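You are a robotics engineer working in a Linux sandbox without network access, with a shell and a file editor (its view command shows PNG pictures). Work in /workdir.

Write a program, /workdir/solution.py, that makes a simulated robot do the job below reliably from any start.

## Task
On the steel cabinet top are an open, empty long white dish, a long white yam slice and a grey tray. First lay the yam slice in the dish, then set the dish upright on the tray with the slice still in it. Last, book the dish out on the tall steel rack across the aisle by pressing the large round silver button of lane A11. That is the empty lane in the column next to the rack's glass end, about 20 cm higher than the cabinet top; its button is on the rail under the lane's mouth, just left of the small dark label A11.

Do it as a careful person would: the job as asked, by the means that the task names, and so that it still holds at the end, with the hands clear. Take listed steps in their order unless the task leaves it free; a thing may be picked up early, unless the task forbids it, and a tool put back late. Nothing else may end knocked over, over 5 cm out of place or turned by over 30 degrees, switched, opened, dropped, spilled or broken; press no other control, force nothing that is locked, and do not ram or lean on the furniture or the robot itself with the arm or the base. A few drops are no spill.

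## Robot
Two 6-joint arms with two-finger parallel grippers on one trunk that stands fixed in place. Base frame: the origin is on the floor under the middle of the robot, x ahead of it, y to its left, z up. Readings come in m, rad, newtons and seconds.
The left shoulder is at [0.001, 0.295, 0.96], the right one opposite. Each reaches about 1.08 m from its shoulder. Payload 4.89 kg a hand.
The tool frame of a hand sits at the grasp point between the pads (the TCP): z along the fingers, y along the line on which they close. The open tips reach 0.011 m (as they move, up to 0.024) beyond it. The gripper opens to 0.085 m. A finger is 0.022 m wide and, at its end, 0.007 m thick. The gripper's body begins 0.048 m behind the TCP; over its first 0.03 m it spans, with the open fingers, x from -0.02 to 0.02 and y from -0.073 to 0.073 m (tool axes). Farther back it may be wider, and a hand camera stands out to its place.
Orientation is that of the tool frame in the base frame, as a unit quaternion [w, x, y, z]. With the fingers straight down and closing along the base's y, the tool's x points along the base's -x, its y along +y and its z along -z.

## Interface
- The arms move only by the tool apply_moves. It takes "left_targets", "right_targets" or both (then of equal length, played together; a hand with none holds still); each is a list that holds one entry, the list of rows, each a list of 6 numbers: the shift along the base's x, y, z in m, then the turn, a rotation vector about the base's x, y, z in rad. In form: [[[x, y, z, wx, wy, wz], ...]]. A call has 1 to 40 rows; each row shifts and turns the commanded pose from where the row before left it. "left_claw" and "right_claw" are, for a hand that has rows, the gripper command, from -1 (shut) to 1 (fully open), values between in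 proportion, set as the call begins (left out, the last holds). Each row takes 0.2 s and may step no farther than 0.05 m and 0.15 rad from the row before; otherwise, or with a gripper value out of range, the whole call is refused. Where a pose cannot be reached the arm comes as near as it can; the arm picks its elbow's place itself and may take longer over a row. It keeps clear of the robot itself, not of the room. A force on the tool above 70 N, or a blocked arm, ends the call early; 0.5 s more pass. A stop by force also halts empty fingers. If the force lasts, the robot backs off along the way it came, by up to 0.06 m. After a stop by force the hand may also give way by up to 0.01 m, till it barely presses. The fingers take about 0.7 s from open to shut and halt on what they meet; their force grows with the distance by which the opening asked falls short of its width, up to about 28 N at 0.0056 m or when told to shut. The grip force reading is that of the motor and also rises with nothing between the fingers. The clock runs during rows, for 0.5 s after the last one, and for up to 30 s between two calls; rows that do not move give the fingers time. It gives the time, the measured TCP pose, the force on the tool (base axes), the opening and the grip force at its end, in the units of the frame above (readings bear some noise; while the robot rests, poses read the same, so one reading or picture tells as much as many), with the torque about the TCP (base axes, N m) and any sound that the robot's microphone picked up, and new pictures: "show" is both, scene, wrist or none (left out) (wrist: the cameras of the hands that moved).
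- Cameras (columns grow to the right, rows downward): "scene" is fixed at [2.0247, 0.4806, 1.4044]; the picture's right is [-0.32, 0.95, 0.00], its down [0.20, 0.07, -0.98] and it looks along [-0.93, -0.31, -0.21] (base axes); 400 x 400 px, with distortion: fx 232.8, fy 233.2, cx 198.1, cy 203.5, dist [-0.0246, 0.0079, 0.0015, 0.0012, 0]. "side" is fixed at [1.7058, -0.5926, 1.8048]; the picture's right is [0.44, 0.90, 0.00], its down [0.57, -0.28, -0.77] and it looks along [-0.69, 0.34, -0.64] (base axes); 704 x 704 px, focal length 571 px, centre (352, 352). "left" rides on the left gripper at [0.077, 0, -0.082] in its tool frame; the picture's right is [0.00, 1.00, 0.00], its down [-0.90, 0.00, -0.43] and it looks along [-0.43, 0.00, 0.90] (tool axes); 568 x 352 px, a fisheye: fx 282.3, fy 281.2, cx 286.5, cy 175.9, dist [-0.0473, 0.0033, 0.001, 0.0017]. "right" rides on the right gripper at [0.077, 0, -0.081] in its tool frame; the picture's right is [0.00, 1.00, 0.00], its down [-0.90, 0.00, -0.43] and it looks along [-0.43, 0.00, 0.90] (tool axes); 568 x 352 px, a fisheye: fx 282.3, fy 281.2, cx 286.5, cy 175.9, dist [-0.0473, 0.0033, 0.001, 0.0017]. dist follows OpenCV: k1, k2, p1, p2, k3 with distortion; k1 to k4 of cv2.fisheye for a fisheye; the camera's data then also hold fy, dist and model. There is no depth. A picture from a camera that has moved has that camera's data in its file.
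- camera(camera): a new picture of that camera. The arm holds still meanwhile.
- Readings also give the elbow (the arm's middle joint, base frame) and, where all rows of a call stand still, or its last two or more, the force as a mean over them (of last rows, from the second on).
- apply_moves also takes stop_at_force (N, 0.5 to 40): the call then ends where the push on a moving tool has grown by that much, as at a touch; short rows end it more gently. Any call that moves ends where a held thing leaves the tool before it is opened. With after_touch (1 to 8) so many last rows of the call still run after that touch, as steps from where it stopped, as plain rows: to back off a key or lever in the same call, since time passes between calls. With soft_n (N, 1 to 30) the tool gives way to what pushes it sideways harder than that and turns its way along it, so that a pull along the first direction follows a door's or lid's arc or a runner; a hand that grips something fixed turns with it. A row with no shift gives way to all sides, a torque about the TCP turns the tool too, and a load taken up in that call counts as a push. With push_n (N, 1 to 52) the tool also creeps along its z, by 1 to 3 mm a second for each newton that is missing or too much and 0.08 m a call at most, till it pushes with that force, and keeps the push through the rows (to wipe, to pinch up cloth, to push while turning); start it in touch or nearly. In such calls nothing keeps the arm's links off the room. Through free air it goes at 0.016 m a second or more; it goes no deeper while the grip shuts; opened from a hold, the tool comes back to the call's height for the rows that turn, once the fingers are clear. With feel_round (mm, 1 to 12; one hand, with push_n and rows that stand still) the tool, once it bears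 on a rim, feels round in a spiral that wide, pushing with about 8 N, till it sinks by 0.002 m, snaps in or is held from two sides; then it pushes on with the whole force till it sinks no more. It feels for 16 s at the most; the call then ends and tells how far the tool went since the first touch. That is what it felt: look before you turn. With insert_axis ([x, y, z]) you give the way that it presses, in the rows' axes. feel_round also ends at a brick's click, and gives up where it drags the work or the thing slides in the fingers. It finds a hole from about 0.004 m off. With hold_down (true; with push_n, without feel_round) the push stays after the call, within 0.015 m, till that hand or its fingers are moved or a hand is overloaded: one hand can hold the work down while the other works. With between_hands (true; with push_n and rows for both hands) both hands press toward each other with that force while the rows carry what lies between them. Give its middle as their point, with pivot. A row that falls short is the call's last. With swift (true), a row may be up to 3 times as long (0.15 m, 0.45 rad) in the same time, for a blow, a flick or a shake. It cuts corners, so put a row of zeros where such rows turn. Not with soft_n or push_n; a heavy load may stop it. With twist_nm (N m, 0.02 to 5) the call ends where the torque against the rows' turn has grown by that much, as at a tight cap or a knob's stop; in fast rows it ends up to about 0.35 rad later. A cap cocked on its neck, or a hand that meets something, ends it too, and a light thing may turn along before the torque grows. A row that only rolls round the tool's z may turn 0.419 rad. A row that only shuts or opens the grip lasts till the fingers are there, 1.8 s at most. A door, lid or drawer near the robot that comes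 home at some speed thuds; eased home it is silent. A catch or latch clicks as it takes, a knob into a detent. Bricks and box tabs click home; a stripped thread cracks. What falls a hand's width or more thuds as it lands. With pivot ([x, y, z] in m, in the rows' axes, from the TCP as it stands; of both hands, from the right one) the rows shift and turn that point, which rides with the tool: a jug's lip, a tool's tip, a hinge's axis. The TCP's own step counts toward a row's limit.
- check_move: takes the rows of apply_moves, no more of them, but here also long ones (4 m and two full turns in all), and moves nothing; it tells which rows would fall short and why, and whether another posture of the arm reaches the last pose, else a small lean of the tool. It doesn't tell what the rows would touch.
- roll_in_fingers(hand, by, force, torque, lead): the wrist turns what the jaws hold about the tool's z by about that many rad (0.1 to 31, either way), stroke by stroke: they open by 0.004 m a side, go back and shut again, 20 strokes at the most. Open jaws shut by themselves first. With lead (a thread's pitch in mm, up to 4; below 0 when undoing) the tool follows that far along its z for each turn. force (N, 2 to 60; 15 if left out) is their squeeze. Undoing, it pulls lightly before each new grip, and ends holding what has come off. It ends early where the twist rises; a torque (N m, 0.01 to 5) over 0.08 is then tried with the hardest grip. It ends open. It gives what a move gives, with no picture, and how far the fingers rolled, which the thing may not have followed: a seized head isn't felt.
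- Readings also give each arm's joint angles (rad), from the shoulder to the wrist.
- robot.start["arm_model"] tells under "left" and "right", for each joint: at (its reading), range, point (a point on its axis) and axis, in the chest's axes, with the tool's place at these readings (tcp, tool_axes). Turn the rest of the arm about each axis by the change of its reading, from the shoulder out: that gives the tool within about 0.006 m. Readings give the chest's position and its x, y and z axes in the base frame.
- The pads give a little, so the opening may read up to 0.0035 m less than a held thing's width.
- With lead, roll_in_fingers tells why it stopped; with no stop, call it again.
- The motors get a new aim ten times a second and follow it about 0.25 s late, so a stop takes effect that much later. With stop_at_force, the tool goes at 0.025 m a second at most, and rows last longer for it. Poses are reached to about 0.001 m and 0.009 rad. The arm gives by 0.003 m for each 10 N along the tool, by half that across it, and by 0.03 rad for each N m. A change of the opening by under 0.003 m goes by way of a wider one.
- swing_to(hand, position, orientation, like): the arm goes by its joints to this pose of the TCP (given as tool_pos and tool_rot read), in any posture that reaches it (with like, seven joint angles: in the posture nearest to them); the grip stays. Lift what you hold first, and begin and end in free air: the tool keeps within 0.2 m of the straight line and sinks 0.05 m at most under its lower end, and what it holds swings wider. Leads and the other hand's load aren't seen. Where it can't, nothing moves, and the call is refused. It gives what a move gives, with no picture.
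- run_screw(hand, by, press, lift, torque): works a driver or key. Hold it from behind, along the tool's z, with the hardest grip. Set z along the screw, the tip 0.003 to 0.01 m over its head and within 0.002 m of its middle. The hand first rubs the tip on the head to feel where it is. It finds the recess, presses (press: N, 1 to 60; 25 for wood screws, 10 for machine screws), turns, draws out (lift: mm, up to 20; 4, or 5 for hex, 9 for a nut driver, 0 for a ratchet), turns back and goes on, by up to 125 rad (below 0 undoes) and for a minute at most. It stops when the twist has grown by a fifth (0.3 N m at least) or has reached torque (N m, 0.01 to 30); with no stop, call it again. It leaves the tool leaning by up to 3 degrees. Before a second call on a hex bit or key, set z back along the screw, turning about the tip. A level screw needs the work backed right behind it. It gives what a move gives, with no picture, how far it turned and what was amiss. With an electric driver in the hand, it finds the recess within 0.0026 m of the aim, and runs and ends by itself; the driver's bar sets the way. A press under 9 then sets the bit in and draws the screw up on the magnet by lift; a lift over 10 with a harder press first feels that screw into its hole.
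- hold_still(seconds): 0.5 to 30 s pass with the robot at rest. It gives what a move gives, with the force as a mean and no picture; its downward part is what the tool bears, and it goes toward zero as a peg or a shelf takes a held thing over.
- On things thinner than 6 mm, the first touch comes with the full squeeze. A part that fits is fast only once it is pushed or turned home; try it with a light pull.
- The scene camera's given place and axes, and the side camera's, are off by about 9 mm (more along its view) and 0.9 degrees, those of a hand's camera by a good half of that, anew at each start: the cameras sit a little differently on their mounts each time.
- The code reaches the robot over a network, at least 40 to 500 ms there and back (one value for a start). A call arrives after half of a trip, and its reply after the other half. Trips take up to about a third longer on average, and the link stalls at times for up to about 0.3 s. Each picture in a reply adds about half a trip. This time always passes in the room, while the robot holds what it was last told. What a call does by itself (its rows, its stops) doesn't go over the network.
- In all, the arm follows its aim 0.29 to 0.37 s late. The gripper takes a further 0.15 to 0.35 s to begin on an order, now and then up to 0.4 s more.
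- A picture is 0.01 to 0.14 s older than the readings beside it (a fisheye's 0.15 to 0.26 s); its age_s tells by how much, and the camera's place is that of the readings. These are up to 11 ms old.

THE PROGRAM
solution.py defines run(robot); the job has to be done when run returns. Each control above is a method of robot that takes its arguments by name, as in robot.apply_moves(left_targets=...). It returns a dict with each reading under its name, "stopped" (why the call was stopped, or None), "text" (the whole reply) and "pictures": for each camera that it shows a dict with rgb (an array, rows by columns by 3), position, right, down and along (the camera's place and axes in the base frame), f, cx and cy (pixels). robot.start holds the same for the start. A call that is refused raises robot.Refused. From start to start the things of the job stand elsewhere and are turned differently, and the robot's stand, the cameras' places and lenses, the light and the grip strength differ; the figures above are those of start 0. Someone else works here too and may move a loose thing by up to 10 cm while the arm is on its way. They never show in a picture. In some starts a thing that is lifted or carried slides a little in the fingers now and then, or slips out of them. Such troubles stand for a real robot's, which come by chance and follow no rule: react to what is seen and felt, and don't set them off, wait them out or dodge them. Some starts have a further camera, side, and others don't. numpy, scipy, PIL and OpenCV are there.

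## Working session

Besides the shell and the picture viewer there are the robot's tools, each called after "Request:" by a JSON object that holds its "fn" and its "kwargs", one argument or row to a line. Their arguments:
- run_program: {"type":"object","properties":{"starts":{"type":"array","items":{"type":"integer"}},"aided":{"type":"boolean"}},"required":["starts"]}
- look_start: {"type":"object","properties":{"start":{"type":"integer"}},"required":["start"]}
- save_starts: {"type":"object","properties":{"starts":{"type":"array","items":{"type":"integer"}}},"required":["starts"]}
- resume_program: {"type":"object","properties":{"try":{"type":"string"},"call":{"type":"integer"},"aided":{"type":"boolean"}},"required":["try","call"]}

Start 0 reads:
time_s: 0.0
left_tool_pos: [0.3674, 0.1252, 1.2591]
left_tool_rot: [0.0, 0.0, 1.0, 0.0]
left_contact_force: [-0.5, -0.6, 0.4]
left_moment: [0.0, 0.02, 0.02]
left_opening: 0.0848
left_grasp_force: 0.0
left_joint angles: [0.445, -0.162, 0.0, 1.417, 1.255, 1.571, 0.445]
left_elbow: [-0.0049, 0.4425, 1.379]
right_tool_pos: [0.3529, -0.1608, 1.2949]
right_tool_rot: [0.0, 0.0, 1.0, 0.001]
right_contact_force: [0.2, -0.2, 0.0]
right_moment: [0.01, -0.03, 0.0]
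right_opening: 0.085
right_grasp_force: 0.0
right_joint angles: [0.374, -0.213, 0.0, 1.36, 1.147, 1.569, 0.374]
right_elbow: [-0.0244, -0.4462, 1.3759]
chest position: [0.0, 0.0002, 0.9598]
chest axes: [[1.0, 0.0, 0.0], [0.0, 1.0, 0.0], [0.0, 0.0, 1.0]]
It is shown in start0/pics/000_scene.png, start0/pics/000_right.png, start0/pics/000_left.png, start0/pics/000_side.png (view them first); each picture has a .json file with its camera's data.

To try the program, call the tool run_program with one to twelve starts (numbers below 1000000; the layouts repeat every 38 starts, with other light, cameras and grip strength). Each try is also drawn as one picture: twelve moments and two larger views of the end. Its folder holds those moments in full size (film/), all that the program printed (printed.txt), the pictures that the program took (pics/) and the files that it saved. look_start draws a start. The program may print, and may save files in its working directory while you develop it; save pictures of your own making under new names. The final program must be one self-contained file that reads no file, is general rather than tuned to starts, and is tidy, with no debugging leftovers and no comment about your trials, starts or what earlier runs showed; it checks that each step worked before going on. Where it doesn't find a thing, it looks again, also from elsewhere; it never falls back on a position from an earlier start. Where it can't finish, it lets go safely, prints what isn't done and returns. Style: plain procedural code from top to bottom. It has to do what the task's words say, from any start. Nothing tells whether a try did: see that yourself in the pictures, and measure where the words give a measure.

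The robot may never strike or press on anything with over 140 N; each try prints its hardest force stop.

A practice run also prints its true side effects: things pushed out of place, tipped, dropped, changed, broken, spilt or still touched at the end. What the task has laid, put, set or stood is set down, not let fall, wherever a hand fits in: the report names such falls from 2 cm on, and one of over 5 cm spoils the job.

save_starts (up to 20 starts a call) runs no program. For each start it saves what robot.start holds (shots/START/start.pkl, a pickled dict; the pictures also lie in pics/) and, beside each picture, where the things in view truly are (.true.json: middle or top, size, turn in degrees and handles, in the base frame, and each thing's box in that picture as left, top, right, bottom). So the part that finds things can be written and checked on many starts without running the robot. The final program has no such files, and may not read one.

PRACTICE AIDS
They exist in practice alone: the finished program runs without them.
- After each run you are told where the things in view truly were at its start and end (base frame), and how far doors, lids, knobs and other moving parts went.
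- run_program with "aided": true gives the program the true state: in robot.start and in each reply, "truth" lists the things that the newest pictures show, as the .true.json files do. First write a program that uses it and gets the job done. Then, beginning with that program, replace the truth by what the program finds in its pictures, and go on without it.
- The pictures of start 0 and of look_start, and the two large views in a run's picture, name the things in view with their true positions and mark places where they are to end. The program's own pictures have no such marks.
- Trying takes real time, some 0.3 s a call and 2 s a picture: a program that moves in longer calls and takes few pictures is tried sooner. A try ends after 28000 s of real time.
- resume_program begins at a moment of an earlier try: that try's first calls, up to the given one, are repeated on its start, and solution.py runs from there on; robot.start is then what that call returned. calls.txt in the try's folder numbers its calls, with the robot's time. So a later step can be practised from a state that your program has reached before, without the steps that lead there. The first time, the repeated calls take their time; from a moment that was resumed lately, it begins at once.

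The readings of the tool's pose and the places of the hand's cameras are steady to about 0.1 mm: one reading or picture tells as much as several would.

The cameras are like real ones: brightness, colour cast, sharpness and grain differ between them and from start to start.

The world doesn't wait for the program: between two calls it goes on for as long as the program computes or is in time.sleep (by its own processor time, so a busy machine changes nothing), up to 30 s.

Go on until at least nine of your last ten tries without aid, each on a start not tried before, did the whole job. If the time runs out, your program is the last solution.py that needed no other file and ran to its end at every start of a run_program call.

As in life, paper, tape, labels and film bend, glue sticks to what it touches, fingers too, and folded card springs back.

```bash
cd /workdir; ls -la . start0 start0/pics; cat start0/pics/*.json; nproc; python3 -V
```

```text
.:
total 16
drwxr-xr-x  4 agent agent 4096 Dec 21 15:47 .
drwxr-xr-x 22 root  root  4096 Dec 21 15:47 ..
drwxr-xr-x  2 agent agent 4096 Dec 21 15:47 pics
drwxr-xr-x  3 agent agent 4096 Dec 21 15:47 start0

start0:
total 12
drwxr-xr-x 3 agent agent 4096 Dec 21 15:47 .
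drwxr-xr-x 4 agent agent 4096 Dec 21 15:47 ..
drwxr-xr-x 2 agent agent 4096 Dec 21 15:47 pics

start0/pics:
total 1360
drwxr-xr-x 2 agent agent   4096 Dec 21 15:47 .
drwxr-xr-x 3 agent agent   4096 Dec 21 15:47 ..
-rw-r--r-- 1 agent agent    268 Jan  1  1970 000_left.json
-rw-r--r-- 1 agent agent 259668 Jan  1  1970 000_left.png
-rw-r--r-- 1 agent agent    263 Jan  1  1970 000_right.json
-rw-r--r-- 1 agent agent 250689 Jan  1  1970 000_right.png
-rw-r--r-- 1 agent agent    275 Jan  1  1970 000_scene.json
-rw-r--r-- 1 agent agent 218345 Jan  1  1970 000_scene.png
-rw-r--r-- 1 agent agent    196 Jan  1  1970 000_side.json
-rw-r--r-- 1 agent agent 628540 Jan  1  1970 000_side.png
{"position": [0.2911, 0.126, 1.3415], "right": [-0.0014, 1.0, 0.0005], "down": [0.9031, 0.001, 0.4293], "along": [0.4293, 0.0011, -0.9031], "f": 282.3, "cx": 286.5, "cy": 175.9, "fy": 281.2, "dist": [-0.0473, 0.0033, 0.001, 0.0017], "model": "fisheye", "age_s": 0.225}{"position": [0.2771, -0.1609, 1.3765], "right": [-0.0015, 1.0, 0.003], "down": [0.9029, 0.0, 0.43], "along": [0.43, 0.0033, -0.9029], "f": 282.3, "cx": 286.5, "cy": 175.9, "fy": 281.2, "dist": [-0.0473, 0.0033, 0.001, 0.0017], "model": "fisheye", "age_s": 0.221}{"position": [2.0247, 0.4806, 1.4044], "right": [-0.3172, 0.9484, 0.0], "down": [0.1982, 0.0663, -0.9779], "along": [-0.9274, -0.3102, -0.209], "f": 232.8, "cx": 198.1, "cy": 203.5, "fy": 233.2, "dist": [-0.0246, 0.0079, 0.0015, 0.0012, 0], "model": "radial", "age_s": 0.109}{"position": [1.7058, -0.5926, 1.8048], "right": [0.444, 0.896, 0.0], "down": [0.5709, -0.2829, -0.7707], "along": [-0.6906, 0.3422, -0.6372], "f": 571.3, "cx": 352.0, "cy": 352.0, "age_s": 0.103}2
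Python 3.13.15
```

View /workdir/start0/pics/000_scene.png

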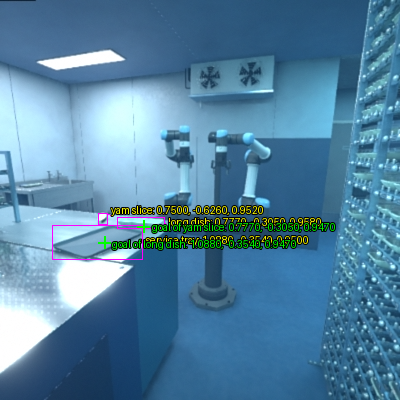

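View /workdir/start0/pics/000_right.png

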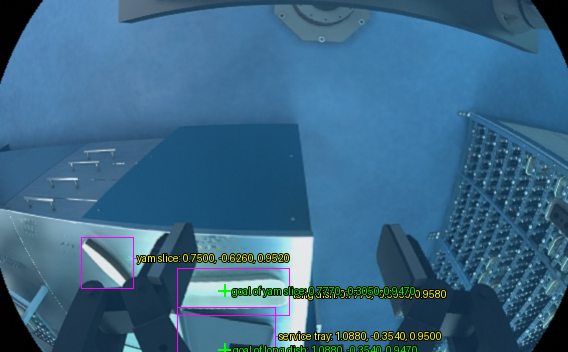

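View /workdir/start0/pics/000_left.png

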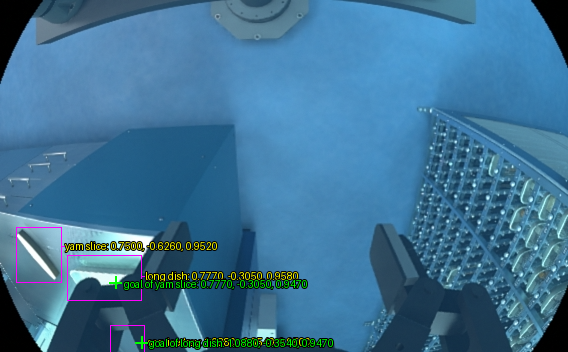

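View /workdir/start0/pics/000_side.png

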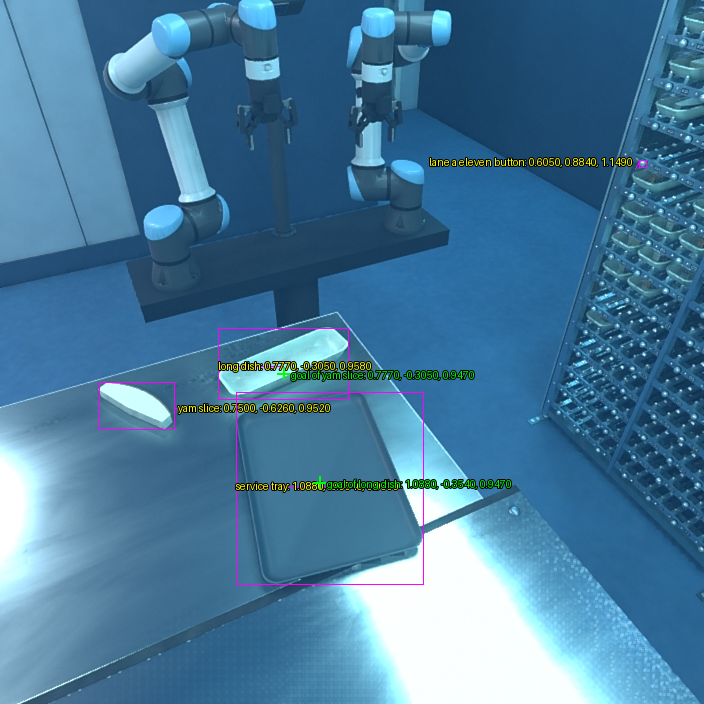

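Request:
{"fn": "save_starts", "kwargs": {
  "starts": [0,1,2,3,4,5,6,7,8,9,10,11,12,13,14,15,16,17,18,19]
}}

```text
shots/0: start.pkl, pics/000_scene.true.json, pics/000_right.true.json, pics/000_left.true.json, pics/000_side.true.json
shots/1: start.pkl, pics/000_scene.true.json, pics/000_right.true.json, pics/000_left.true.json, pics/000_side.true.json
shots/2: start.pkl, pics/000_scene.true.json, pics/000_right.true.json, pics/000_left.true.json, pics/000_side.true.json
shots/3: start.pkl, pics/000_scene.true.json, pics/000_right.true.json, pics/000_left.true.json, pics/000_side.true.json
shots/4: start.pkl, pics/000_scene.true.json, pics/000_right.true.json, pics/000_left.true.json, pics/000_side.true.json
shots/5: start.pkl, pics/000_scene.true.json, pics/000_right.true.json, pics/000_left.true.json, pics/000_side.true.json
shots/6: start.pkl, pics/000_scene.true.json, pics/000_right.true.json, pics/000_left.true.json, pics/000_side.true.json
shots/7: start.pkl, pics/000_scene.true.json, pics/000_right.true.json, pics/000_left.true.json, pics/000_side.true.json
shots/8: start.pkl, pics/000_scene.true.json, pics/000_right.true.json, pics/000_left.true.json, pics/000_side.true.json
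shots/9: start.pkl, pics/000_scene.true.json, pics/000_right.true.json, pics/000_left.true.json, pics/000_side.true.json
shots/10: start.pkl, pics/000_scene.true.json, pics/000_right.true.json, pics/000_left.true.json, pics/000_side.true.json
shots/11: start.pkl, pics/000_scene.true.json, pics/000_right.true.json, pics/000_left.true.json, pics/000_side.true.json
shots/12: start.pkl, pics/000_scene.true.json, pics/000_right.true.json, pics/000_left.true.json, pics/000_side.true.json
shots/13: start.pkl, pics/000_scene.true.json, pics/000_right.true.json, pics/000_left.true.json, pics/000_side.true.json
shots/14: start.pkl, pics/000_scene.true.json, pics/000_right.true.json, pics/000_left.true.json, pics/000_side.true.json
shots/15: start.pkl, pics/000_scene.true.json, pics/000_right.true.json, pics/000_left.true.json, pics/000_side.true.json
shots/16: start.pkl, pics/000_scene.true.json, pics/000_right.true.json, pics/000_left.true.json, pics/000_side.true.json
shots/17: start.pkl, pics/000_scene.true.json, pics/000_right.true.json, pics/000_left.true.json, pics/000_side.true.json
shots/18: start.pkl, pics/000_scene.true.json, pics/000_right.true.json, pics/000_left.true.json, pics/000_side.true.json
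shots/19: start.pkl, pics/000_scene.true.json, pics/000_right.true.json, pics/000_left.true.json, pics/000_side.true.json
```

```bash
cd /workdir; ls -R shots | head -40; cat shots/0/pics/*.true.json; pip list 2>/dev/null
```

```text
shots:
0
1
10
11
12
13
14
15
16
17
18
19
2
3
4
5
6
7
8
9

shots/0:
pics
start.pkl

shots/0/pics:
000_left.json
000_left.png
000_left.true.json
000_right.json
000_right.png
000_right.true.json
000_scene.json
000_scene.png
000_scene.true.json
000_side.json
000_side.png
000_side.true.json

{"time_s": 0.0, "things": [{"name": "yam slice", "centre": [0.75, -0.626, 0.952], "size": [0.186, 0.051, 0.024], "yaw": 34.0, "tilt": 0, "foot_top_z": [0.94, 0.964], "box": [16, 227, 61, 282]}, {"name": "long dish", "centre": [0.777, -0.305, 0.958], "size": [0.295, 0.098, 0.036], "yaw": -81.0, "tilt": 0, "foot_top_z": [0.94, 0.976], "box": [67, 255, 141, 300]}, {"name": "service tray", "centre": [1.088, -0.354, 0.95], "size": [0.38, 0.27, 0.02], "yaw": -10.0, "tilt": 0, "foot_top_z": [0.94, 0.96], "box": [110, 325, 144, 363]}, {"name": "lane a eleven button", "centre": [0.605, 0.884, 1.149], "handles": [[0.605, 0.877, 1.149]], "moves": "slides", "axis": [0.0, 1.0, 0.0], "now": -0.0, "shut_open": [0.0, 0.004]}]}{"time_s": 0.0, "things": [{"name": "yam slice", "centre": [0.75, -0.626, 0.952], "size": [0.186, 0.051, 0.024], "yaw": 34.0, "tilt": 0, "foot_top_z": [0.94, 0.964], "box": [81, 237, 133, 288]}, {"name": "long dish", "centre": [0.777, -0.305, 0.958], "size": [0.295, 0.098, 0.036], "yaw": -81.0, "tilt": 0, "foot_top_z": [0.94, 0.976], "box": [177, 268, 289, 315]}, {"name": "service tray", "centre": [1.088, -0.354, 0.95], "size": [0.38, 0.27, 0.02], "yaw": -10.0, "tilt": 0, "foot_top_z": [0.94, 0.96], "box": [177, 307, 275, 369]}, {"name": "lane a eleven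 button", "centre": [0.605, 0.884, 1.149], "handles": [[0.605, 0.877, 1.149]], "moves": "slides", "axis": [0.0, 1.0, 0.0], "now": -0.0, "shut_open": [0.0, 0.004]}]}{"time_s": 0.0, "things": [{"name": "yam slice", "centre": [0.75, -0.626, 0.952], "size": [0.186, 0.051, 0.024], "yaw": 34.0, "tilt": 0, "foot_top_z": [0.94, 0.964], "box": [98, 213, 107, 224]}, {"name": "long dish", "centre": [0.777, -0.305, 0.958], "size": [0.295, 0.098, 0.036], "yaw": -81.0, "tilt": 0, "foot_top_z": [0.94, 0.976], "box": [117, 217, 164, 228]}, {"name": "service tray", "centre": [1.088, -0.354, 0.95], "size": [0.38, 0.27, 0.02], "yaw": -10.0, "tilt": 0, "foot_top_z": [0.94, 0.96], "box": [52, 225, 142, 259]}, {"name": "lane a eleven button", "centre": [0.605, 0.884, 1.149], "handles": [[0.605, 0.877, 1.149]], "moves": "slides", "axis": [0.0, 1.0, 0.0], "now": -0.0, "shut_open": [0.0, 0.004]}]}{"time_s": 0.0, "things": [{"name": "yam slice", "centre": [0.75, -0.626, 0.952], "size": [0.186, 0.051, 0.024], "yaw": 34.0, "tilt": 0, "foot_top_z": [0.94, 0.964], "box": [99, 382, 174, 429]}, {"name": "long dish", "centre": [0.777, -0.305, 0.958], "size": [0.295, 0.098, 0.036], "yaw": -81.0, "tilt": 0, "foot_top_z": [0.94, 0.976], "box": [218, 328, 348, 399]}, {"name": "service tray", "centre": [1.088, -0.354, 0.95], "size": [0.38, 0.27, 0.02], "yaw": -10.0, "tilt": 0, "foot_top_z": [0.94, 0.96], "box": [236, 392, 423, 584]}, {"name": "lane a eleven button", "centre": [0.605, 0.884, 1.149], "handles": [[0.605, 0.877, 1.149]], "moves": "slides", "axis": [0.0, 1.0, 0.0], "now": -0.0, "shut_open": [0.0, 0.004], "box": [639, 160, 646, 167]}]}
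```

```bash
cd /workdir; cat > tab.py <<'E'
import json,glob,pickle,os,sys
import numpy as np
for s in sorted(int(x) for x in os.listdir('shots')):
    d=pickle.load(open(f'shots/{s}/start.pkl','rb'))
    th={}
    for f in glob.glob(f'shots/{s}/pics/*.true.json'):
        for t in json.load(open(f))['things']: th[t['name']]=t
    print(s, list(d['pictures']), np.round(d['left_tool_pos'],2), np.round(d['right_tool_pos'],2), d['chest position'])
    for n,t in th.items(): print('    ',n,t['centre'],t.get('size'),t.get('yaw'),t.get('axis'),t.get('foot_top_z'))
E
python3 tab.py; python3 -c "
import pickle
d=pickle.load(open('shots/0/start.pkl','rb'))
for k,v in d.items():
    if k!='pictures': print(k,v)
print({k:v for k,v in d['pictures']['left'].items() if k!='rgb'})
"
```

```text
0 ['scene', 'right', 'left', 'side'] [0.37 0.13 1.26] [ 0.35 -0.16  1.29] [0.0, 0.0002, 0.9598]
     yam slice [0.75, -0.626, 0.952] [0.186, 0.051, 0.024] 34.0 None [0.94, 0.964]
     long dish [0.777, -0.305, 0.958] [0.295, 0.098, 0.036] -81.0 None [0.94, 0.976]
     service tray [1.088, -0.354, 0.95] [0.38, 0.27, 0.02] -10.0 None [0.94, 0.96]
     lane a eleven button [0.605, 0.884, 1.149] None None [0.0, 1.0, 0.0] None
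1 ['scene', 'right', 'left', 'side'] [0.38 0.07 1.26] [ 0.35 -0.17  1.33] [0.0001, 0.0, 0.9602]
     yam slice [0.727, -0.756, 0.952] [0.186, 0.051, 0.024] 125.0 None [0.94, 0.964]
     long dish [0.722, -0.395, 0.958] [0.295, 0.098, 0.036] 77.0 None [0.94, 0.976]
     service tray [1.016, -0.637, 0.95] [0.38, 0.27, 0.02] -99.0 None [0.94, 0.96]
     lane a eleven button [0.605, 0.884, 1.149] None None [0.0, 1.0, 0.0] None
2 ['scene', 'right', 'left', 'side'] [0.37 0.13 1.26] [ 0.41 -0.23  1.26] [0.0, -0.0001, 0.9601]
     yam slice [0.837, -0.629, 0.952] [0.186, 0.051, 0.024] -106.0 None [0.94, 0.964]
     long dish [0.705, -0.322, 0.958] [0.295, 0.098, 0.036] -91.0 None [0.94, 0.976]
     service tray [1.021, -0.319, 0.95] [0.38, 0.27, 0.02] -14.0 None [0.94, 0.96]
     lane a eleven button [0.555, 0.834, 1.149] None None [0.0, 1.0, 0.0] None
3 ['scene', 'right', 'left', 'side'] [0.38 0.08 1.29] [ 0.46 -0.32  1.26] [0.0001, 0.0002, 0.96]
     yam slice [0.766, -0.719, 0.952] [0.186, 0.051, 0.024] 19.0 None [0.94, 0.964]
     long dish [0.668, -0.498, 0.958] [0.295, 0.098, 0.036] 118.0 None [0.94, 0.976]
     service tray [0.985, -0.396, 0.95] [0.38, 0.27, 0.02] 93.0 None [0.94, 0.96]
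     lane a eleven button [0.505, 0.834, 1.149] None None [0.0, 1.0, 0.0] None
4 ['scene', 'right', 'left', 'side'] [0.44 0.18 1.26] [ 0.43 -0.19  1.26] [0.0, -0.0001, 0.96]
     yam slice [0.607, -0.702, 0.952] [0.186, 0.051, 0.024] -76.0 None [0.94, 0.964]
     long dish [0.704, -0.405, 0.958] [0.295, 0.098, 0.036] -89.0 None [0.94, 0.976]
     service tray [1.0, -0.396, 0.95] [0.38, 0.27, 0.02] 23.0 None [0.94, 0.96]
5 ['scene', 'right', 'left', 'side'] [0.36 0.15 1.28] [ 0.37 -0.13  1.26] [0.0001, -0.0, 0.9599]
     yam slice [0.652, -0.676, 0.952] [0.186, 0.051, 0.024] -68.0 None [0.94, 0.964]
     long dish [0.718, -0.31, 0.958] [0.295, 0.098, 0.036] -58.0 None [0.94, 0.976]
     service tray [1.072, -0.383, 0.95] [0.38, 0.27, 0.02] -83.0 None [0.94, 0.96]
     lane a eleven button [0.555, 0.884, 1.149] None None [0.0, 1.0, 0.0] None
6 ['scene', 'right', 'left', 'side'] [0.38 0.1  1.26] [ 0.33 -0.21  1.32] [0.0, -0.0, 0.9599]
     yam slice [0.803, -0.654, 0.952] [0.186, 0.051, 0.024] 94.0 None [0.94, 0.964]
     long dish [0.629, -0.66, 0.958] [0.295, 0.098, 0.036] -83.0 None [0.94, 0.976]
     service tray [0.883, -0.301, 0.95] [0.38, 0.27, 0.02] -89.0 None [0.94, 0.96]
     lane a eleven button [0.505, 0.834, 1.149] None None [0.0, 1.0, 0.0] None
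7 ['scene', 'right', 'left', 'side'] [0.38 0.09 1.26] [ 0.36 -0.3   1.35] [0.0002, -0.0003, 0.96]
     yam slice [0.75, -0.84, 0.952] [0.186, 0.051, 0.024] -108.0 None [0.94, 0.964]
     long dish [0.641, -0.506, 0.958] [0.295, 0.098, 0.036] 136.0 None [0.94, 0.976]
     service tray [1.016, -0.484, 0.95] [0.38, 0.27, 0.02] -73.0 None [0.94, 0.96]
     lane a eleven button [0.505, 0.834, 1.149] None None [0.0, 1.0, 0.0] None
8 ['scene', 'right', 'left', 'side'] [0.38 0.09 1.26] [ 0.36 -0.14  1.33] [0.0001, -0.0, 0.9601]
     yam slice [0.738, -0.773, 0.952] [0.186, 0.051, 0.024] -67.0 None [0.94, 0.964]
     long dish [0.915, -0.24, 0.958] [0.295, 0.098, 0.036] 170.0 None [0.94, 0.976]
     service tray [1.04, -0.534, 0.95] [0.38, 0.27, 0.02] -165.0 None [0.94, 0.96]
9 ['scene', 'right', 'left', 'side'] [0.36 0.13 1.26] [ 0.43 -0.19  1.26] [0.0, -0.0001, 0.9599]
     yam slice [0.65, -0.601, 0.952] [0.186, 0.051, 0.024] 60.0 None [0.94, 0.964]
     long dish [0.716, -0.274, 0.958] [0.295, 0.098, 0.036] 57.0 None [0.94, 0.976]
     service tray [1.038, -0.601, 0.95] [0.38, 0.27, 0.02] 98.0 None [0.94, 0.96]
10 ['scene', 'right', 'left', 'side'] [0.37 0.11 1.29] [ 0.34 -0.18  1.34] [-0.0001, -0.0, 0.9599]
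     yam slice [0.857, -0.742, 0.952] [0.186, 0.051, 0.024] 166.0 None [0.94, 0.964]
     long dish [0.654, -0.504, 0.958] [0.295, 0.098, 0.036] 62.0 None [0.94, 0.976]
     service tray [0.968, -0.401, 0.95] [0.38, 0.27, 0.02] 97.0 None [0.94, 0.96]
     lane a eleven button [0.555, 0.834, 1.149] None None [0.0, 1.0, 0.0] None
11 ['scene', 'right', 'left', 'side'] [0.37 0.12 1.26] [ 0.47 -0.31  1.26] [-0.0001, 0.0001, 0.9599]
     yam slice [0.874, -0.848, 0.952] [0.186, 0.051, 0.024] -70.0 None [0.94, 0.964]
     long dish [0.71, -0.383, 0.958] [0.295, 0.098, 0.036] -85.0 None [0.94, 0.976]
     service tray [0.986, -0.345, 0.95] [0.38, 0.27, 0.02] -92.0 None [0.94, 0.96]
12 ['scene', 'right', 'left', 'side'] [0.36 0.14 1.26] [ 0.35 -0.18  1.3 ] [-0.0001, -0.0, 0.96]
     yam slice [0.805, -0.702, 0.952] [0.186, 0.051, 0.024] 77.0 None [0.94, 0.964]
     long dish [0.735, -0.406, 0.958] [0.295, 0.098, 0.036] -124.0 None [0.94, 0.976]
     service tray [1.085, -0.356, 0.95] [0.38, 0.27, 0.02] -85.0 None [0.94, 0.96]
     lane a eleven button [0.555, 0.834, 1.149] None None [0.0, 1.0, 0.0] None
13 ['scene', 'right', 'left', 'side'] [0.37 0.13 1.26] [ 0.42 -0.21  1.26] [-0.0, -0.0, 0.9598]
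     yam slice [0.83, -0.735, 0.952] [0.186, 0.051, 0.024] -24.0 None [0.94, 0.964]
     long dish [0.723, -0.324, 0.958] [0.295, 0.098, 0.036] 139.0 None [0.94, 0.976]
     service tray [1.038, -0.355, 0.95] [0.38, 0.27, 0.02] -90.0 None [0.94, 0.96]
     lane a eleven button [0.605, 0.784, 1.149] None None [0.0, 1.0, 0.0] None
14 ['scene', 'right', 'left', 'side'] [0.39 0.04 1.3 ] [ 0.39 -0.27  1.3 ] [-0.0002, 0.0001, 0.9601]
     yam slice [0.7, -0.975, 0.952] [0.186, 0.051, 0.024] -147.0 None [0.94, 0.964]
     long dish [0.747, -0.462, 0.958] [0.295, 0.098, 0.036] -79.0 None [0.94, 0.976]
     service tray [1.045, -0.48, 0.95] [0.38, 0.27, 0.02] 103.0 None [0.94, 0.96]
15 ['scene', 'right', 'left', 'side'] [0.37 0.11 1.26] [ 0.41 -0.23  1.26] [-0.0, -0.0001, 0.9601]
     yam slice [0.759, -0.969, 0.952] [0.186, 0.051, 0.024] -117.0 None [0.94, 0.964]
     long dish [0.67, -0.332, 0.958] [0.295, 0.098, 0.036] 48.0 None [0.94, 0.976]
     service tray [1.045, -0.417, 0.95] [0.38, 0.27, 0.02] 91.0 None [0.94, 0.96]
16 ['scene', 'right', 'left', 'side'] [0.37 0.13 1.31] [ 0.33 -0.21  1.35] [-0.0001, 0.0001, 0.9599]
     yam slice [0.681, -0.843, 0.952] [0.186, 0.051, 0.024] -158.0 None [0.94, 0.964]
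     long dish [0.682, -0.291, 0.958] [0.295, 0.098, 0.036] -158.0 None [0.94, 0.976]
     service tray [1.065, -0.392, 0.95] [0.38, 0.27, 0.02] 104.0 None [0.94, 0.96]
     lane a eleven button [0.555, 0.834, 1.149] None None [0.0, 1.0, 0.0] None
17 ['scene', 'right', 'left', 'side'] [0.37 0.12 1.32] [ 0.43 -0.2   1.26] [0.0001, -0.0001, 0.9599]
     yam slice [0.66, -0.574, 0.952] [0.186, 0.051, 0.024] -10.0 None [0.94, 0.964]
     long dish [0.768, -0.239, 0.958] [0.295, 0.098, 0.036] 90.0 None [0.94, 0.976]
     service tray [1.056, -0.509, 0.95] [0.38, 0.27, 0.02] -5.0 None [0.94, 0.96]
     lane a eleven button [0.555, 0.884, 1.149] None None [0.0, 1.0, 0.0] None
18 ['scene', 'right', 'left', 'side'] [0.36 0.13 1.3 ] [ 0.42 -0.21  1.26] [-0.0002, 0.0002, 0.96]
     yam slice [0.657, -0.861, 0.952] [0.186, 0.051, 0.024] 66.0 None [0.94, 0.964]
     long dish [0.67, -0.358, 0.958] [0.295, 0.098, 0.036] -94.0 None [0.94, 0.976]
     service tray [0.981, -0.455, 0.95] [0.38, 0.27, 0.02] 161.0 None [0.94, 0.96]
     lane a eleven button [0.505, 0.834, 1.149] None None [0.0, 1.0, 0.0] None
19 ['scene', 'right', 'left', 'side'] [0.37 0.11 1.26] [ 0.39 -0.27  1.28] [0.0001, 0.0, 0.9601]
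     yam slice [0.61, -0.79, 0.952] [0.186, 0.051, 0.024] 82.0 None [0.94, 0.964]
     long dish [0.661, -0.518, 0.958] [0.295, 0.098, 0.036] 84.0 None [0.94, 0.976]
     service tray [1.016, -0.519, 0.95] [0.38, 0.27, 0.02] -58.0 None [0.94, 0.96]
     lane a eleven button [0.555, 0.834, 1.149] None None [0.0, 1.0, 0.0] None
stopped None
text time_s: 0.0
left_tool_pos: [0.3674, 0.1252, 1.2591]
left_tool_rot: [0.0, 0.0, 1.0, 0.0]
left_contact_force: [-0.5, -0.6, 0.4]
left_moment: [0.0, 0.02, 0.02]
left_opening: 0.0848
left_grasp_force: 0.0
left_joint angles: [0.445, -0.162, 0.0, 1.417, 1.255, 1.571, 0.445]
left_elbow: [-0.0049, 0.4425, 1.379]
right_tool_pos: [0.3529, -0.1608, 1.2949]
right_tool_rot: [0.0, 0.0, 1.0, 0.001]
right_contact_force: [0.2, -0.2, 0.0]
right_moment: [0.01, -0.03, 0.0]
right_opening: 0.085
right_grasp_force: 0.0
right_joint angles: [0.374, -0.213, 0.0, 1.36, 1.147, 1.569, 0.374]
right_elbow: [-0.0244, -0.4462, 1.3759]
chest position: [0.0, 0.0002, 0.9598]
chest axes: [[1.0, 0.0, 0.0], [0.0, 1.0, 0.0], [0.0, 0.0, 1.0]]
time_s 0.0
left_tool_pos [0.3674, 0.1252, 1.2591]
left_tool_rot [0.0, 0.0, 1.0, 0.0]
left_contact_force [-0.5, -0.6, 0.4]
left_moment [0.0, 0.02, 0.02]
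left_opening 0.0848
left_grasp_force 0.0
left_joint angles [0.445, -0.162, 0.0, 1.417, 1.255, 1.571, 0.445]
left_elbow [-0.0049, 0.4425, 1.379]
right_tool_pos [0.3529, -0.1608, 1.2949]
right_tool_rot [0.0, 0.0, 1.0, 0.001]
right_contact_force [0.2, -0.2, 0.0]
right_moment [0.01, -0.03, 0.0]
right_opening 0.085
right_grasp_force 0.0
right_joint angles [0.374, -0.213, 0.0, 1.36, 1.147, 1.569, 0.374]
right_elbow [-0.0244, -0.4462, 1.3759]
chest position [0.0, 0.0002, 0.9598]
chest axes [[1.0, 0.0, 0.0], [0.0, 1.0, 0.0], [0.0, 0.0, 1.0]]
arm_model {'left': {'at': [0.44436, -0.16179, 0.0, 1.41721, 1.25542, 1.5708, 0.44436], 'range': [[-2.96706, 2.96706], [-1.65806, 1.95477], [0.0, 0.0], [0.03491, 2.86234], [-1.15192, 4.76475], [-2.96706, 2.96706], [-3.05433, 3.05433]], 'point': [[0.06, 0.42, 0.0], [0.0007, 0.2954, 0.0], [0.0007, 0.2954, 0.0], [-0.0048, 0.4431, 0.4194], [0.3316, 0.2829, 0.541], [0.277, 0.1682, 0.541], [0.3673, 0.1253, 0.441]], 'axis': [[0.0, 0.0, -1.0], [0.4299, 0.9029, 0.0], [0.0, 0.0, 0.0], [0.4299, 0.9029, 0.0], [-0.4299, -0.9029, 0.0], [0.9029, -0.4299, 0.0], [0.0001, 0.0001, 1.0]], 'slides': [False, False, False, False, False, False, False], 'tcp': [0.3673, 0.1252, 0.299], 'tool_axes': [[-1.0, 0.0, 0.0001], [0.0, 1.0, -0.0001], [-0.0001, -0.0001, -1.0]]}, 'right': {'at': [0.37333, -0.21328, 0.0, 1.35926, 1.14755, 1.56905, 0.37333], 'range': [[-2.96706, 2.96706], [-1.65806, 1.95477], [0.0, 0.0], [0.03491, 2.86234], [-1.15192, 4.76475], [-2.96706, 2.96706], [-3.05433, 3.05433]], 'point': [[0.06, -0.42, 0.0], [0.0097, -0.2915, 0.0], [0.0097, -0.2915, 0.0], [-0.0263, -0.4463, 0.4154], [0.3063, -0.316, 0.5769], [0.26, -0.1978, 0.5769], [0.3531, -0.1611, 0.4771]], 'axis': [[0.0, 0.0, 1.0], [-0.3647, 0.9311, 0.0], [0.0, 0.0, 0.0], [-0.3647, 0.9311, 0.0], [0.3647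, -0.9311, 0.0], [-0.9311, -0.3647, -0.0015], [0.0007, 0.0022, -1.0]], 'slides': [False, False, False, False, False, False, False], 'tcp': [0.3532, -0.1608, 0.335], 'tool_axes': [[-1.0, 0.0, -0.0007], [0.0, 1.0, 0.0022], [0.0007, 0.0022, -1.0]]}}
{'position': array([0.2911, 0.126 , 1.3415]), 'right': array([-1.4e-03,  1.0e+00,  5.0e-04]), 'down': array([0.9031, 0.001 , 0.4293]), 'along': array([ 0.4293,  0.0011, -0.9031]), 'f': 282.3, 'cx': 286.5, 'cy': 175.9, 'fy': 281.2, 'dist': array([-0.0473,  0.0033,  0.001 ,  0.0017]), 'model': 'fisheye', 'age_s': 0.225}
```

Request:
{"fn": "save_starts", "kwargs": {
  "starts": [20,21,22,23,24,25,26,27,28,29,30,31,32,33,34,35,36,37]
}}

```text
shots/20: start.pkl, pics/000_scene.true.json, pics/000_right.true.json, pics/000_left.true.json, pics/000_side.true.json
shots/21: start.pkl, pics/000_scene.true.json, pics/000_right.true.json, pics/000_left.true.json, pics/000_side.true.json
shots/22: start.pkl, pics/000_scene.true.json, pics/000_right.true.json, pics/000_left.true.json, pics/000_side.true.json
shots/23: start.pkl, pics/000_scene.true.json, pics/000_right.true.json, pics/000_left.true.json, pics/000_side.true.json
shots/24: start.pkl, pics/000_scene.true.json, pics/000_right.true.json, pics/000_left.true.json, pics/000_side.true.json
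shots/25: start.pkl, pics/000_scene.true.json, pics/000_right.true.json, pics/000_left.true.json, pics/000_side.true.json
shots/26: start.pkl, pics/000_scene.true.json, pics/000_right.true.json, pics/000_left.true.json, pics/000_side.true.json
shots/27: start.pkl, pics/000_scene.true.json, pics/000_right.true.json, pics/000_left.true.json, pics/000_side.true.json
shots/28: start.pkl, pics/000_scene.true.json, pics/000_right.true.json, pics/000_left.true.json, pics/000_side.true.json
shots/29: start.pkl, pics/000_scene.true.json, pics/000_right.true.json, pics/000_left.true.json, pics/000_side.true.json
shots/30: start.pkl, pics/000_scene.true.json, pics/000_right.true.json, pics/000_left.true.json, pics/000_side.true.json
shots/31: start.pkl, pics/000_scene.true.json, pics/000_right.true.json, pics/000_left.true.json, pics/000_side.true.json
shots/32: start.pkl, pics/000_scene.true.json, pics/000_right.true.json, pics/000_left.true.json, pics/000_side.true.json
shots/33: start.pkl, pics/000_scene.true.json, pics/000_right.true.json, pics/000_left.true.json, pics/000_side.true.json
shots/34: start.pkl, pics/000_scene.true.json, pics/000_right.true.json, pics/000_left.true.json, pics/000_side.true.json
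shots/35: start.pkl, pics/000_scene.true.json, pics/000_right.true.json, pics/000_left.true.json, pics/000_side.true.json
shots/36: start.pkl, pics/000_scene.true.json, pics/000_right.true.json, pics/000_left.true.json, pics/000_side.true.json
shots/37: start.pkl, pics/000_scene.true.json, pics/000_right.true.json, pics/000_left.true.json, pics/000_side.true.json
```

```bash
cd /workdir; python3 tab.py | tail -n +95; cat > sheet.py <<'E'
import sys
from PIL import Image, ImageDraw
def sheet(files,out,cols,w):
    ims=[Image.open(f).convert('RGB') for f in files]
    h=int(w*ims[0].height/ims[0].width)
    rows=(len(ims)+cols-1)//cols
    S=Image.new('RGB',(cols*w,rows*h))
    for i,(im,f) in enumerate(zip(ims,files)):
        t=im.resize((w,h),Image.LANCZOS); ImageDraw.Draw(t).text((2,2),f[-40:],fill=(255,255,0)); S.paste(t,((i%cols)*w,(i//cols)*h))
    S.save(out)
if __name__=='__main__':
    sheet(sys.argv[4:],sys.argv[1],int(sys.argv[2]),int(sys.argv[3]))
E
mkdir -p v; python3 sheet.py v/a.png 4 420 $(for i in 0 1 2 3 4 5 6 7 8 9 10 11; do echo shots/$i/pics/000_side.png; done)
```

```text
20 ['scene', 'right', 'left', 'side'] [0.38 0.07 1.26] [ 0.45 -0.33  1.26] [0.0, -0.0001, 0.9599]
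     yam slice [0.736, -0.841, 0.952] [0.186, 0.051, 0.024] 75.0 None [0.94, 0.964]
     long dish [0.726, -0.446, 0.958] [0.295, 0.098, 0.036] -142.0 None [0.94, 0.976]
     service tray [1.108, -0.377, 0.95] [0.38, 0.27, 0.02] -92.0 None [0.94, 0.96]
     lane a eleven button [0.605, 0.784, 1.149] None None [0.0, 1.0, 0.0] None
21 ['scene', 'right', 'left', 'side'] [0.37 0.11 1.26] [ 0.44 -0.35  1.26] [-0.0, 0.0, 0.9599]
     yam slice [0.813, -0.821, 0.952] [0.186, 0.051, 0.024] 29.0 None [0.94, 0.964]
     long dish [0.769, -0.517, 0.958] [0.295, 0.098, 0.036] 99.0 None [0.94, 0.976]
     service tray [1.05, -0.455, 0.95] [0.38, 0.27, 0.02] 108.0 None [0.94, 0.96]
22 ['scene', 'right', 'left', 'side'] [0.36 0.13 1.26] [ 0.35 -0.17  1.3 ] [0.0, -0.0, 0.96]
     yam slice [0.68, -0.59, 0.952] [0.186, 0.051, 0.024] -178.0 None [0.94, 0.964]
     long dish [0.664, -0.322, 0.958] [0.295, 0.098, 0.036] 63.0 None [0.94, 0.976]
     service tray [0.938, -0.301, 0.95] [0.38, 0.27, 0.02] -90.0 None [0.94, 0.96]
     lane a eleven button [0.505, 0.834, 1.149] None None [0.0, 1.0, 0.0] None
23 ['scene', 'right', 'left', 'side'] [0.38 0.09 1.32] [ 0.33 -0.2   1.34] [0.0001, 0.0001, 0.96]
     yam slice [0.578, -0.87, 0.952] [0.186, 0.051, 0.024] -61.0 None [0.94, 0.964]
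     long dish [0.691, -0.423, 0.958] [0.295, 0.098, 0.036] 82.0 None [0.94, 0.976]
     service tray [0.99, -0.62, 0.95] [0.38, 0.27, 0.02] -93.0 None [0.94, 0.96]
24 ['scene', 'right', 'left', 'side'] [0.38 0.06 1.26] [ 0.32 -0.22  1.32] [0.0, 0.0001, 0.9599]
     yam slice [0.693, -0.817, 0.952] [0.186, 0.051, 0.024] 152.0 None [0.94, 0.964]
     long dish [0.783, -0.431, 0.958] [0.295, 0.098, 0.036] 91.0 None [0.94, 0.976]
     service tray [1.087, -0.598, 0.95] [0.38, 0.27, 0.02] -5.0 None [0.94, 0.96]
25 ['scene', 'right', 'left', 'side'] [0.38 0.09 1.26] [ 0.4  -0.26  1.29] [-0.0001, -0.0002, 0.9601]
     yam slice [0.708, -0.863, 0.952] [0.186, 0.051, 0.024] -86.0 None [0.94, 0.964]
     long dish [0.748, -0.384, 0.958] [0.295, 0.098, 0.036] 89.0 None [0.94, 0.976]
     service tray [1.079, -0.555, 0.95] [0.38, 0.27, 0.02] -43.0 None [0.94, 0.96]
     lane a eleven button [0.605, 0.784, 1.149] None None [0.0, 1.0, 0.0] None
26 ['scene', 'right', 'left', 'side'] [0.38 0.08 1.32] [ 0.4  -0.25  1.28] [-0.0002, 0.0, 0.96]
     yam slice [0.656, -0.796, 0.952] [0.186, 0.051, 0.024] 1.0 None [0.94, 0.964]
     long dish [0.713, -0.466, 0.958] [0.295, 0.098, 0.036] -86.0 None [0.94, 0.976]
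     service tray [0.964, -0.581, 0.95] [0.38, 0.27, 0.02] -96.0 None [0.94, 0.96]
27 ['scene', 'right', 'left', 'side'] [0.38 0.09 1.26] [ 0.35 -0.17  1.3 ] [-0.0001, -0.0001, 0.9599]
     yam slice [0.733, -0.779, 0.952] [0.186, 0.051, 0.024] 108.0 None [0.94, 0.964]
     long dish [0.617, -0.33, 0.958] [0.295, 0.098, 0.036] -96.0 None [0.94, 0.976]
     service tray [1.028, -0.451, 0.95] [0.38, 0.27, 0.02] 146.0 None [0.94, 0.96]
28 ['scene', 'right', 'left', 'side'] [0.41 0.23 1.26] [ 0.38 -0.08  1.29] [-0.0001, 0.0001, 0.9598]
     yam slice [0.835, -0.508, 0.952] [0.186, 0.051, 0.024] 176.0 None [0.94, 0.964]
     long dish [0.658, -0.215, 0.958] [0.295, 0.098, 0.036] -90.0 None [0.94, 0.976]
     service tray [0.902, -0.253, 0.95] [0.38, 0.27, 0.02] 86.0 None [0.94, 0.96]
     lane a eleven button [0.505, 0.884, 1.149] None None [0.0, 1.0, 0.0] None
29 ['scene', 'right', 'left', 'side'] [0.35 0.17 1.29] [ 0.36 -0.15  1.32] [0.0001, 0.0002, 0.96]
     yam slice [0.866, -0.76, 0.952] [0.186, 0.051, 0.024] -30.0 None [0.94, 0.964]
     long dish [0.686, -0.247, 0.958] [0.295, 0.098, 0.036] -144.0 None [0.94, 0.976]
     service tray [1.048, -0.288, 0.95] [0.38, 0.27, 0.02] 175.0 None [0.94, 0.96]
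     lane a eleven button [0.555, 0.834, 1.149] None None [0.0, 1.0, 0.0] None
30 ['scene', 'right', 'left', 'side'] [0.38 0.08 1.26] [ 0.38 -0.28  1.33] [-0.0001, 0.0001, 0.96]
     yam slice [0.617, -0.697, 0.952] [0.186, 0.051, 0.024] -79.0 None [0.94, 0.964]
     long dish [0.653, -0.406, 0.958] [0.295, 0.098, 0.036] 73.0 None [0.94, 0.976]
     service tray [1.046, -0.598, 0.95] [0.38, 0.27, 0.02] -119.0 None [0.94, 0.96]
31 ['scene', 'right', 'left', 'side'] [0.38 0.1  1.31] [ 0.36 -0.31  1.32] [-0.0, -0.0, 0.9599]
     yam slice [0.695, -0.865, 0.952] [0.186, 0.051, 0.024] 10.0 None [0.94, 0.964]
     long dish [0.652, -0.504, 0.958] [0.295, 0.098, 0.036] -72.0 None [0.94, 0.976]
     service tray [0.979, -0.457, 0.95] [0.38, 0.27, 0.02] -109.0 None [0.94, 0.96]
     lane a eleven button [0.555, 0.784, 1.149] None None [0.0, 1.0, 0.0] None
32 ['scene', 'right', 'left', 'side'] [0.38 0.09 1.3 ] [ 0.38 -0.28  1.32] [-0.0, -0.0002, 0.9599]
     yam slice [0.627, -0.704, 0.952] [0.186, 0.051, 0.024] -62.0 None [0.94, 0.964]
     long dish [0.708, -0.422, 0.958] [0.295, 0.098, 0.036] -90.0 None [0.94, 0.976]
     service tray [0.973, -0.641, 0.95] [0.38, 0.27, 0.02] -110.0 None [0.94, 0.96]
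     lane a eleven button [0.555, 0.834, 1.149] None None [0.0, 1.0, 0.0] None
33 ['scene', 'right', 'left', 'side'] [0.38 0.07 1.26] [ 0.32 -0.22  1.33] [-0.0, 0.0001, 0.9599]
     yam slice [0.732, -0.891, 0.952] [0.186, 0.051, 0.024] -132.0 None [0.94, 0.964]
     long dish [0.746, -0.378, 0.958] [0.295, 0.098, 0.036] 82.0 None [0.94, 0.976]
     service tray [1.04, -0.655, 0.95] [0.38, 0.27, 0.02] 66.0 None [0.94, 0.96]
34 ['scene', 'right', 'left', 'side'] [0.37 0.12 1.33] [ 0.37 -0.13  1.3 ] [-0.0001, 0.0001, 0.9602]
     yam slice [0.663, -0.704, 0.952] [0.186, 0.051, 0.024] 77.0 None [0.94, 0.964]
     long dish [0.688, -0.301, 0.958] [0.295, 0.098, 0.036] 84.0 None [0.94, 0.976]
     service tray [0.996, -0.274, 0.95] [0.38, 0.27, 0.02] -54.0 None [0.94, 0.96]
     lane a eleven button [0.555, 0.884, 1.149] None None [0.0, 1.0, 0.0] None
35 ['scene', 'right', 'left', 'side'] [0.37 0.12 1.31] [ 0.4  -0.25  1.3 ] [0.0001, 0.0001, 0.96]
     yam slice [0.705, -0.7, 0.952] [0.186, 0.051, 0.024] -138.0 None [0.94, 0.964]
     long dish [0.665, -0.258, 0.958] [0.295, 0.098, 0.036] 3.0 None [0.94, 0.976]
     service tray [1.026, -0.645, 0.95] [0.38, 0.27, 0.02] -77.0 None [0.94, 0.96]
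     lane a eleven button [0.505, 0.784, 1.149] None None [0.0, 1.0, 0.0] None
36 ['scene', 'right', 'left', 'side'] [ 0.39 -0.01  1.26] [ 0.3  -0.37  1.35] [-0.0, -0.0002, 0.9599]
     yam slice [0.156, -0.896, 0.952] [0.186, 0.051, 0.024] -178.0 None [0.94, 0.964]
     long dish [0.31, -0.691, 0.958] [0.295, 0.098, 0.036] -135.0 None [0.94, 0.976]
     service tray [0.48, -0.918, 0.95] [0.38, 0.27, 0.02] -135.0 None [0.94, 0.96]
     lane a eleven button [0.982, 0.198, 1.149] None None [0.71, 0.71, 0.0] None
37 ['scene', 'right', 'left', 'side'] [0.37 0.11 1.31] [ 0.35 -0.16  1.34] [0.0001, -0.0001, 0.96]
     yam slice [0.763, -0.782, 0.952] [0.186, 0.051, 0.024] 18.0 None [0.94, 0.964]
     long dish [0.734, -0.408, 0.958] [0.295, 0.098, 0.036] 116.0 None [0.94, 0.976]
     service tray [1.017, -0.342, 0.95] [0.38, 0.27, 0.02] 91.0 None [0.94, 0.96]
     lane a eleven button [0.605, 0.834, 1.149] None None [0.0, 1.0, 0.0] None
```

View /workdir/v/a.png

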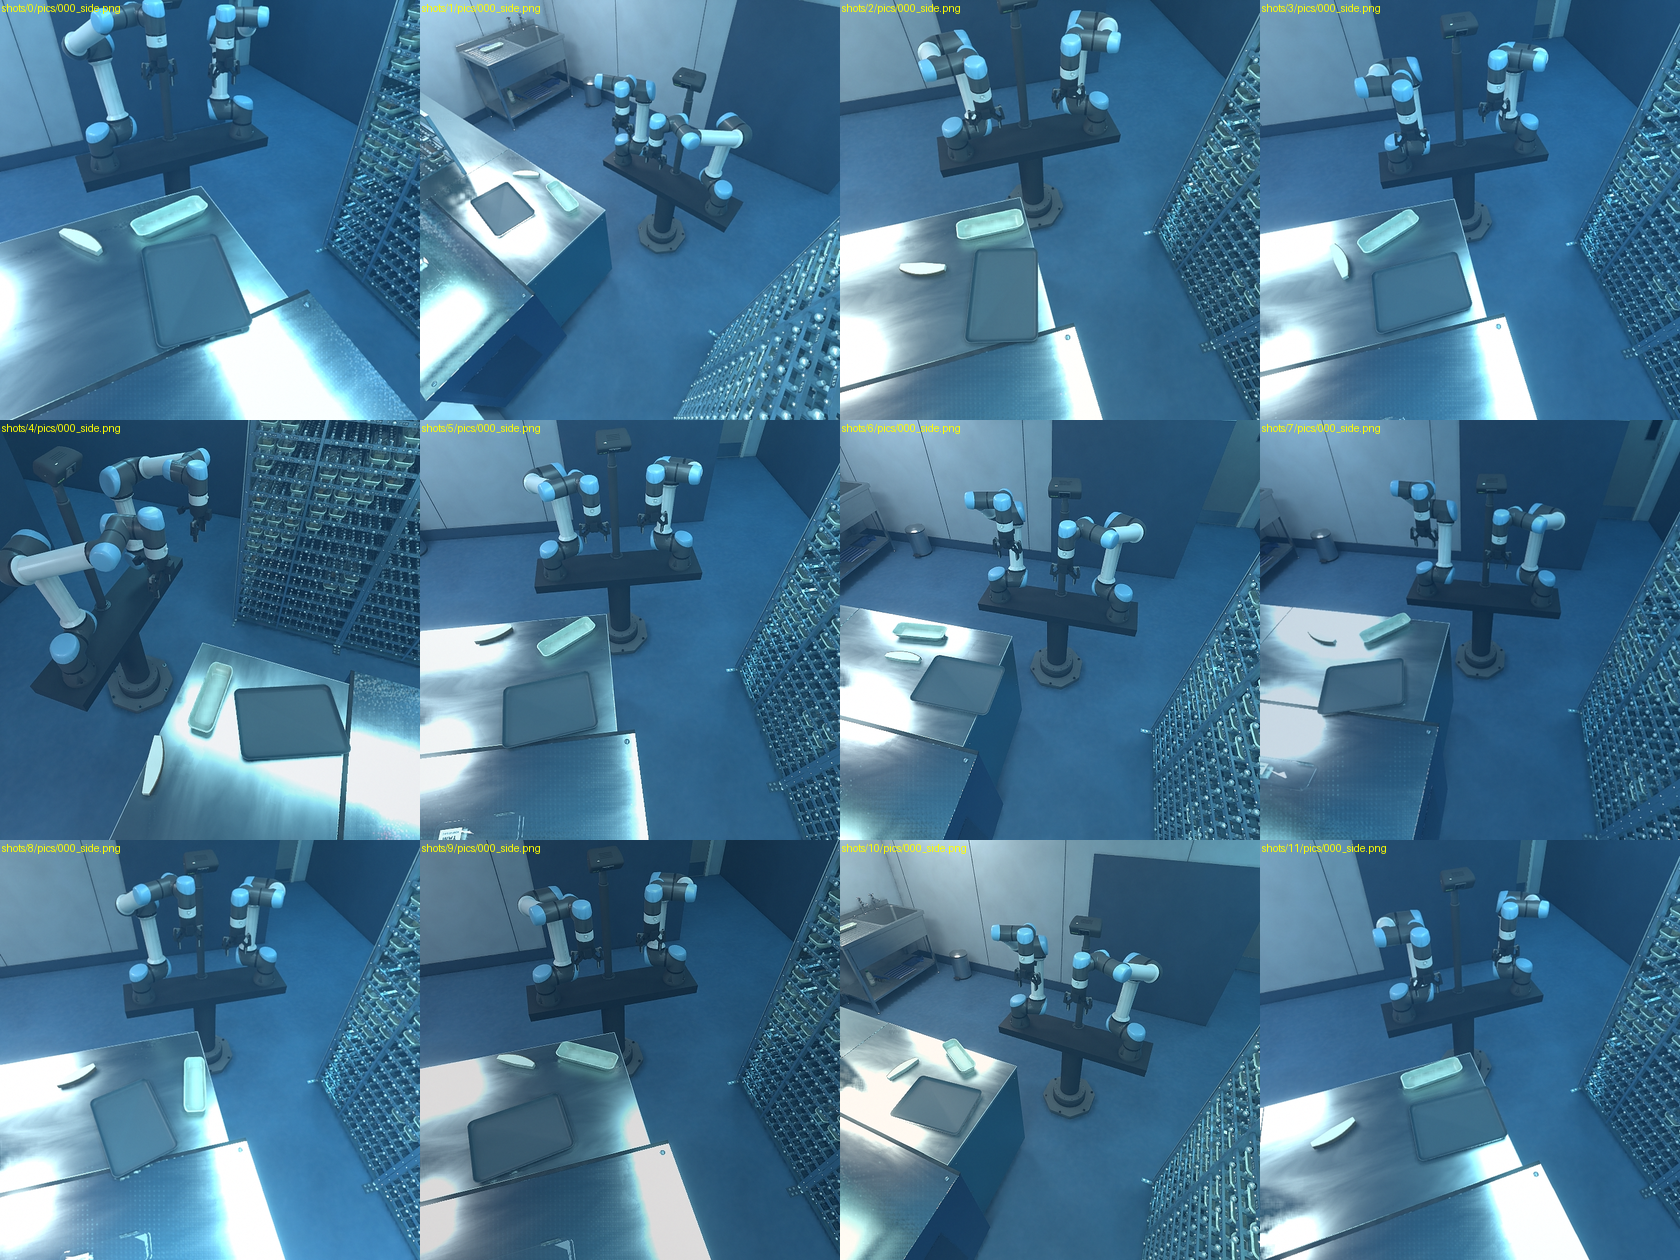

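```bash
cd /workdir; python3 sheet.py v/b.png 4 420 $(for i in 26 27 28 29 30 31 32 33 34 35 36 37; do echo shots/$i/pics/000_side.png; done); python3 sheet.py v/c.png 3 568 $(for i in 0 4 36 ; do echo shots/$i/pics/000_right.png shots/$i/pics/000_left.png; done) shots/14/pics/000_right.png shots/28/pics/000_right.png shots/35/pics/000_right.png;  python3 sheet.py v/d.png 4 400 $(for i in 0 1 2 3 4 5 6 7 8 9 35 36; do echo shots/$i/pics/000_scene.png; done)
```

```text
(no output)
```

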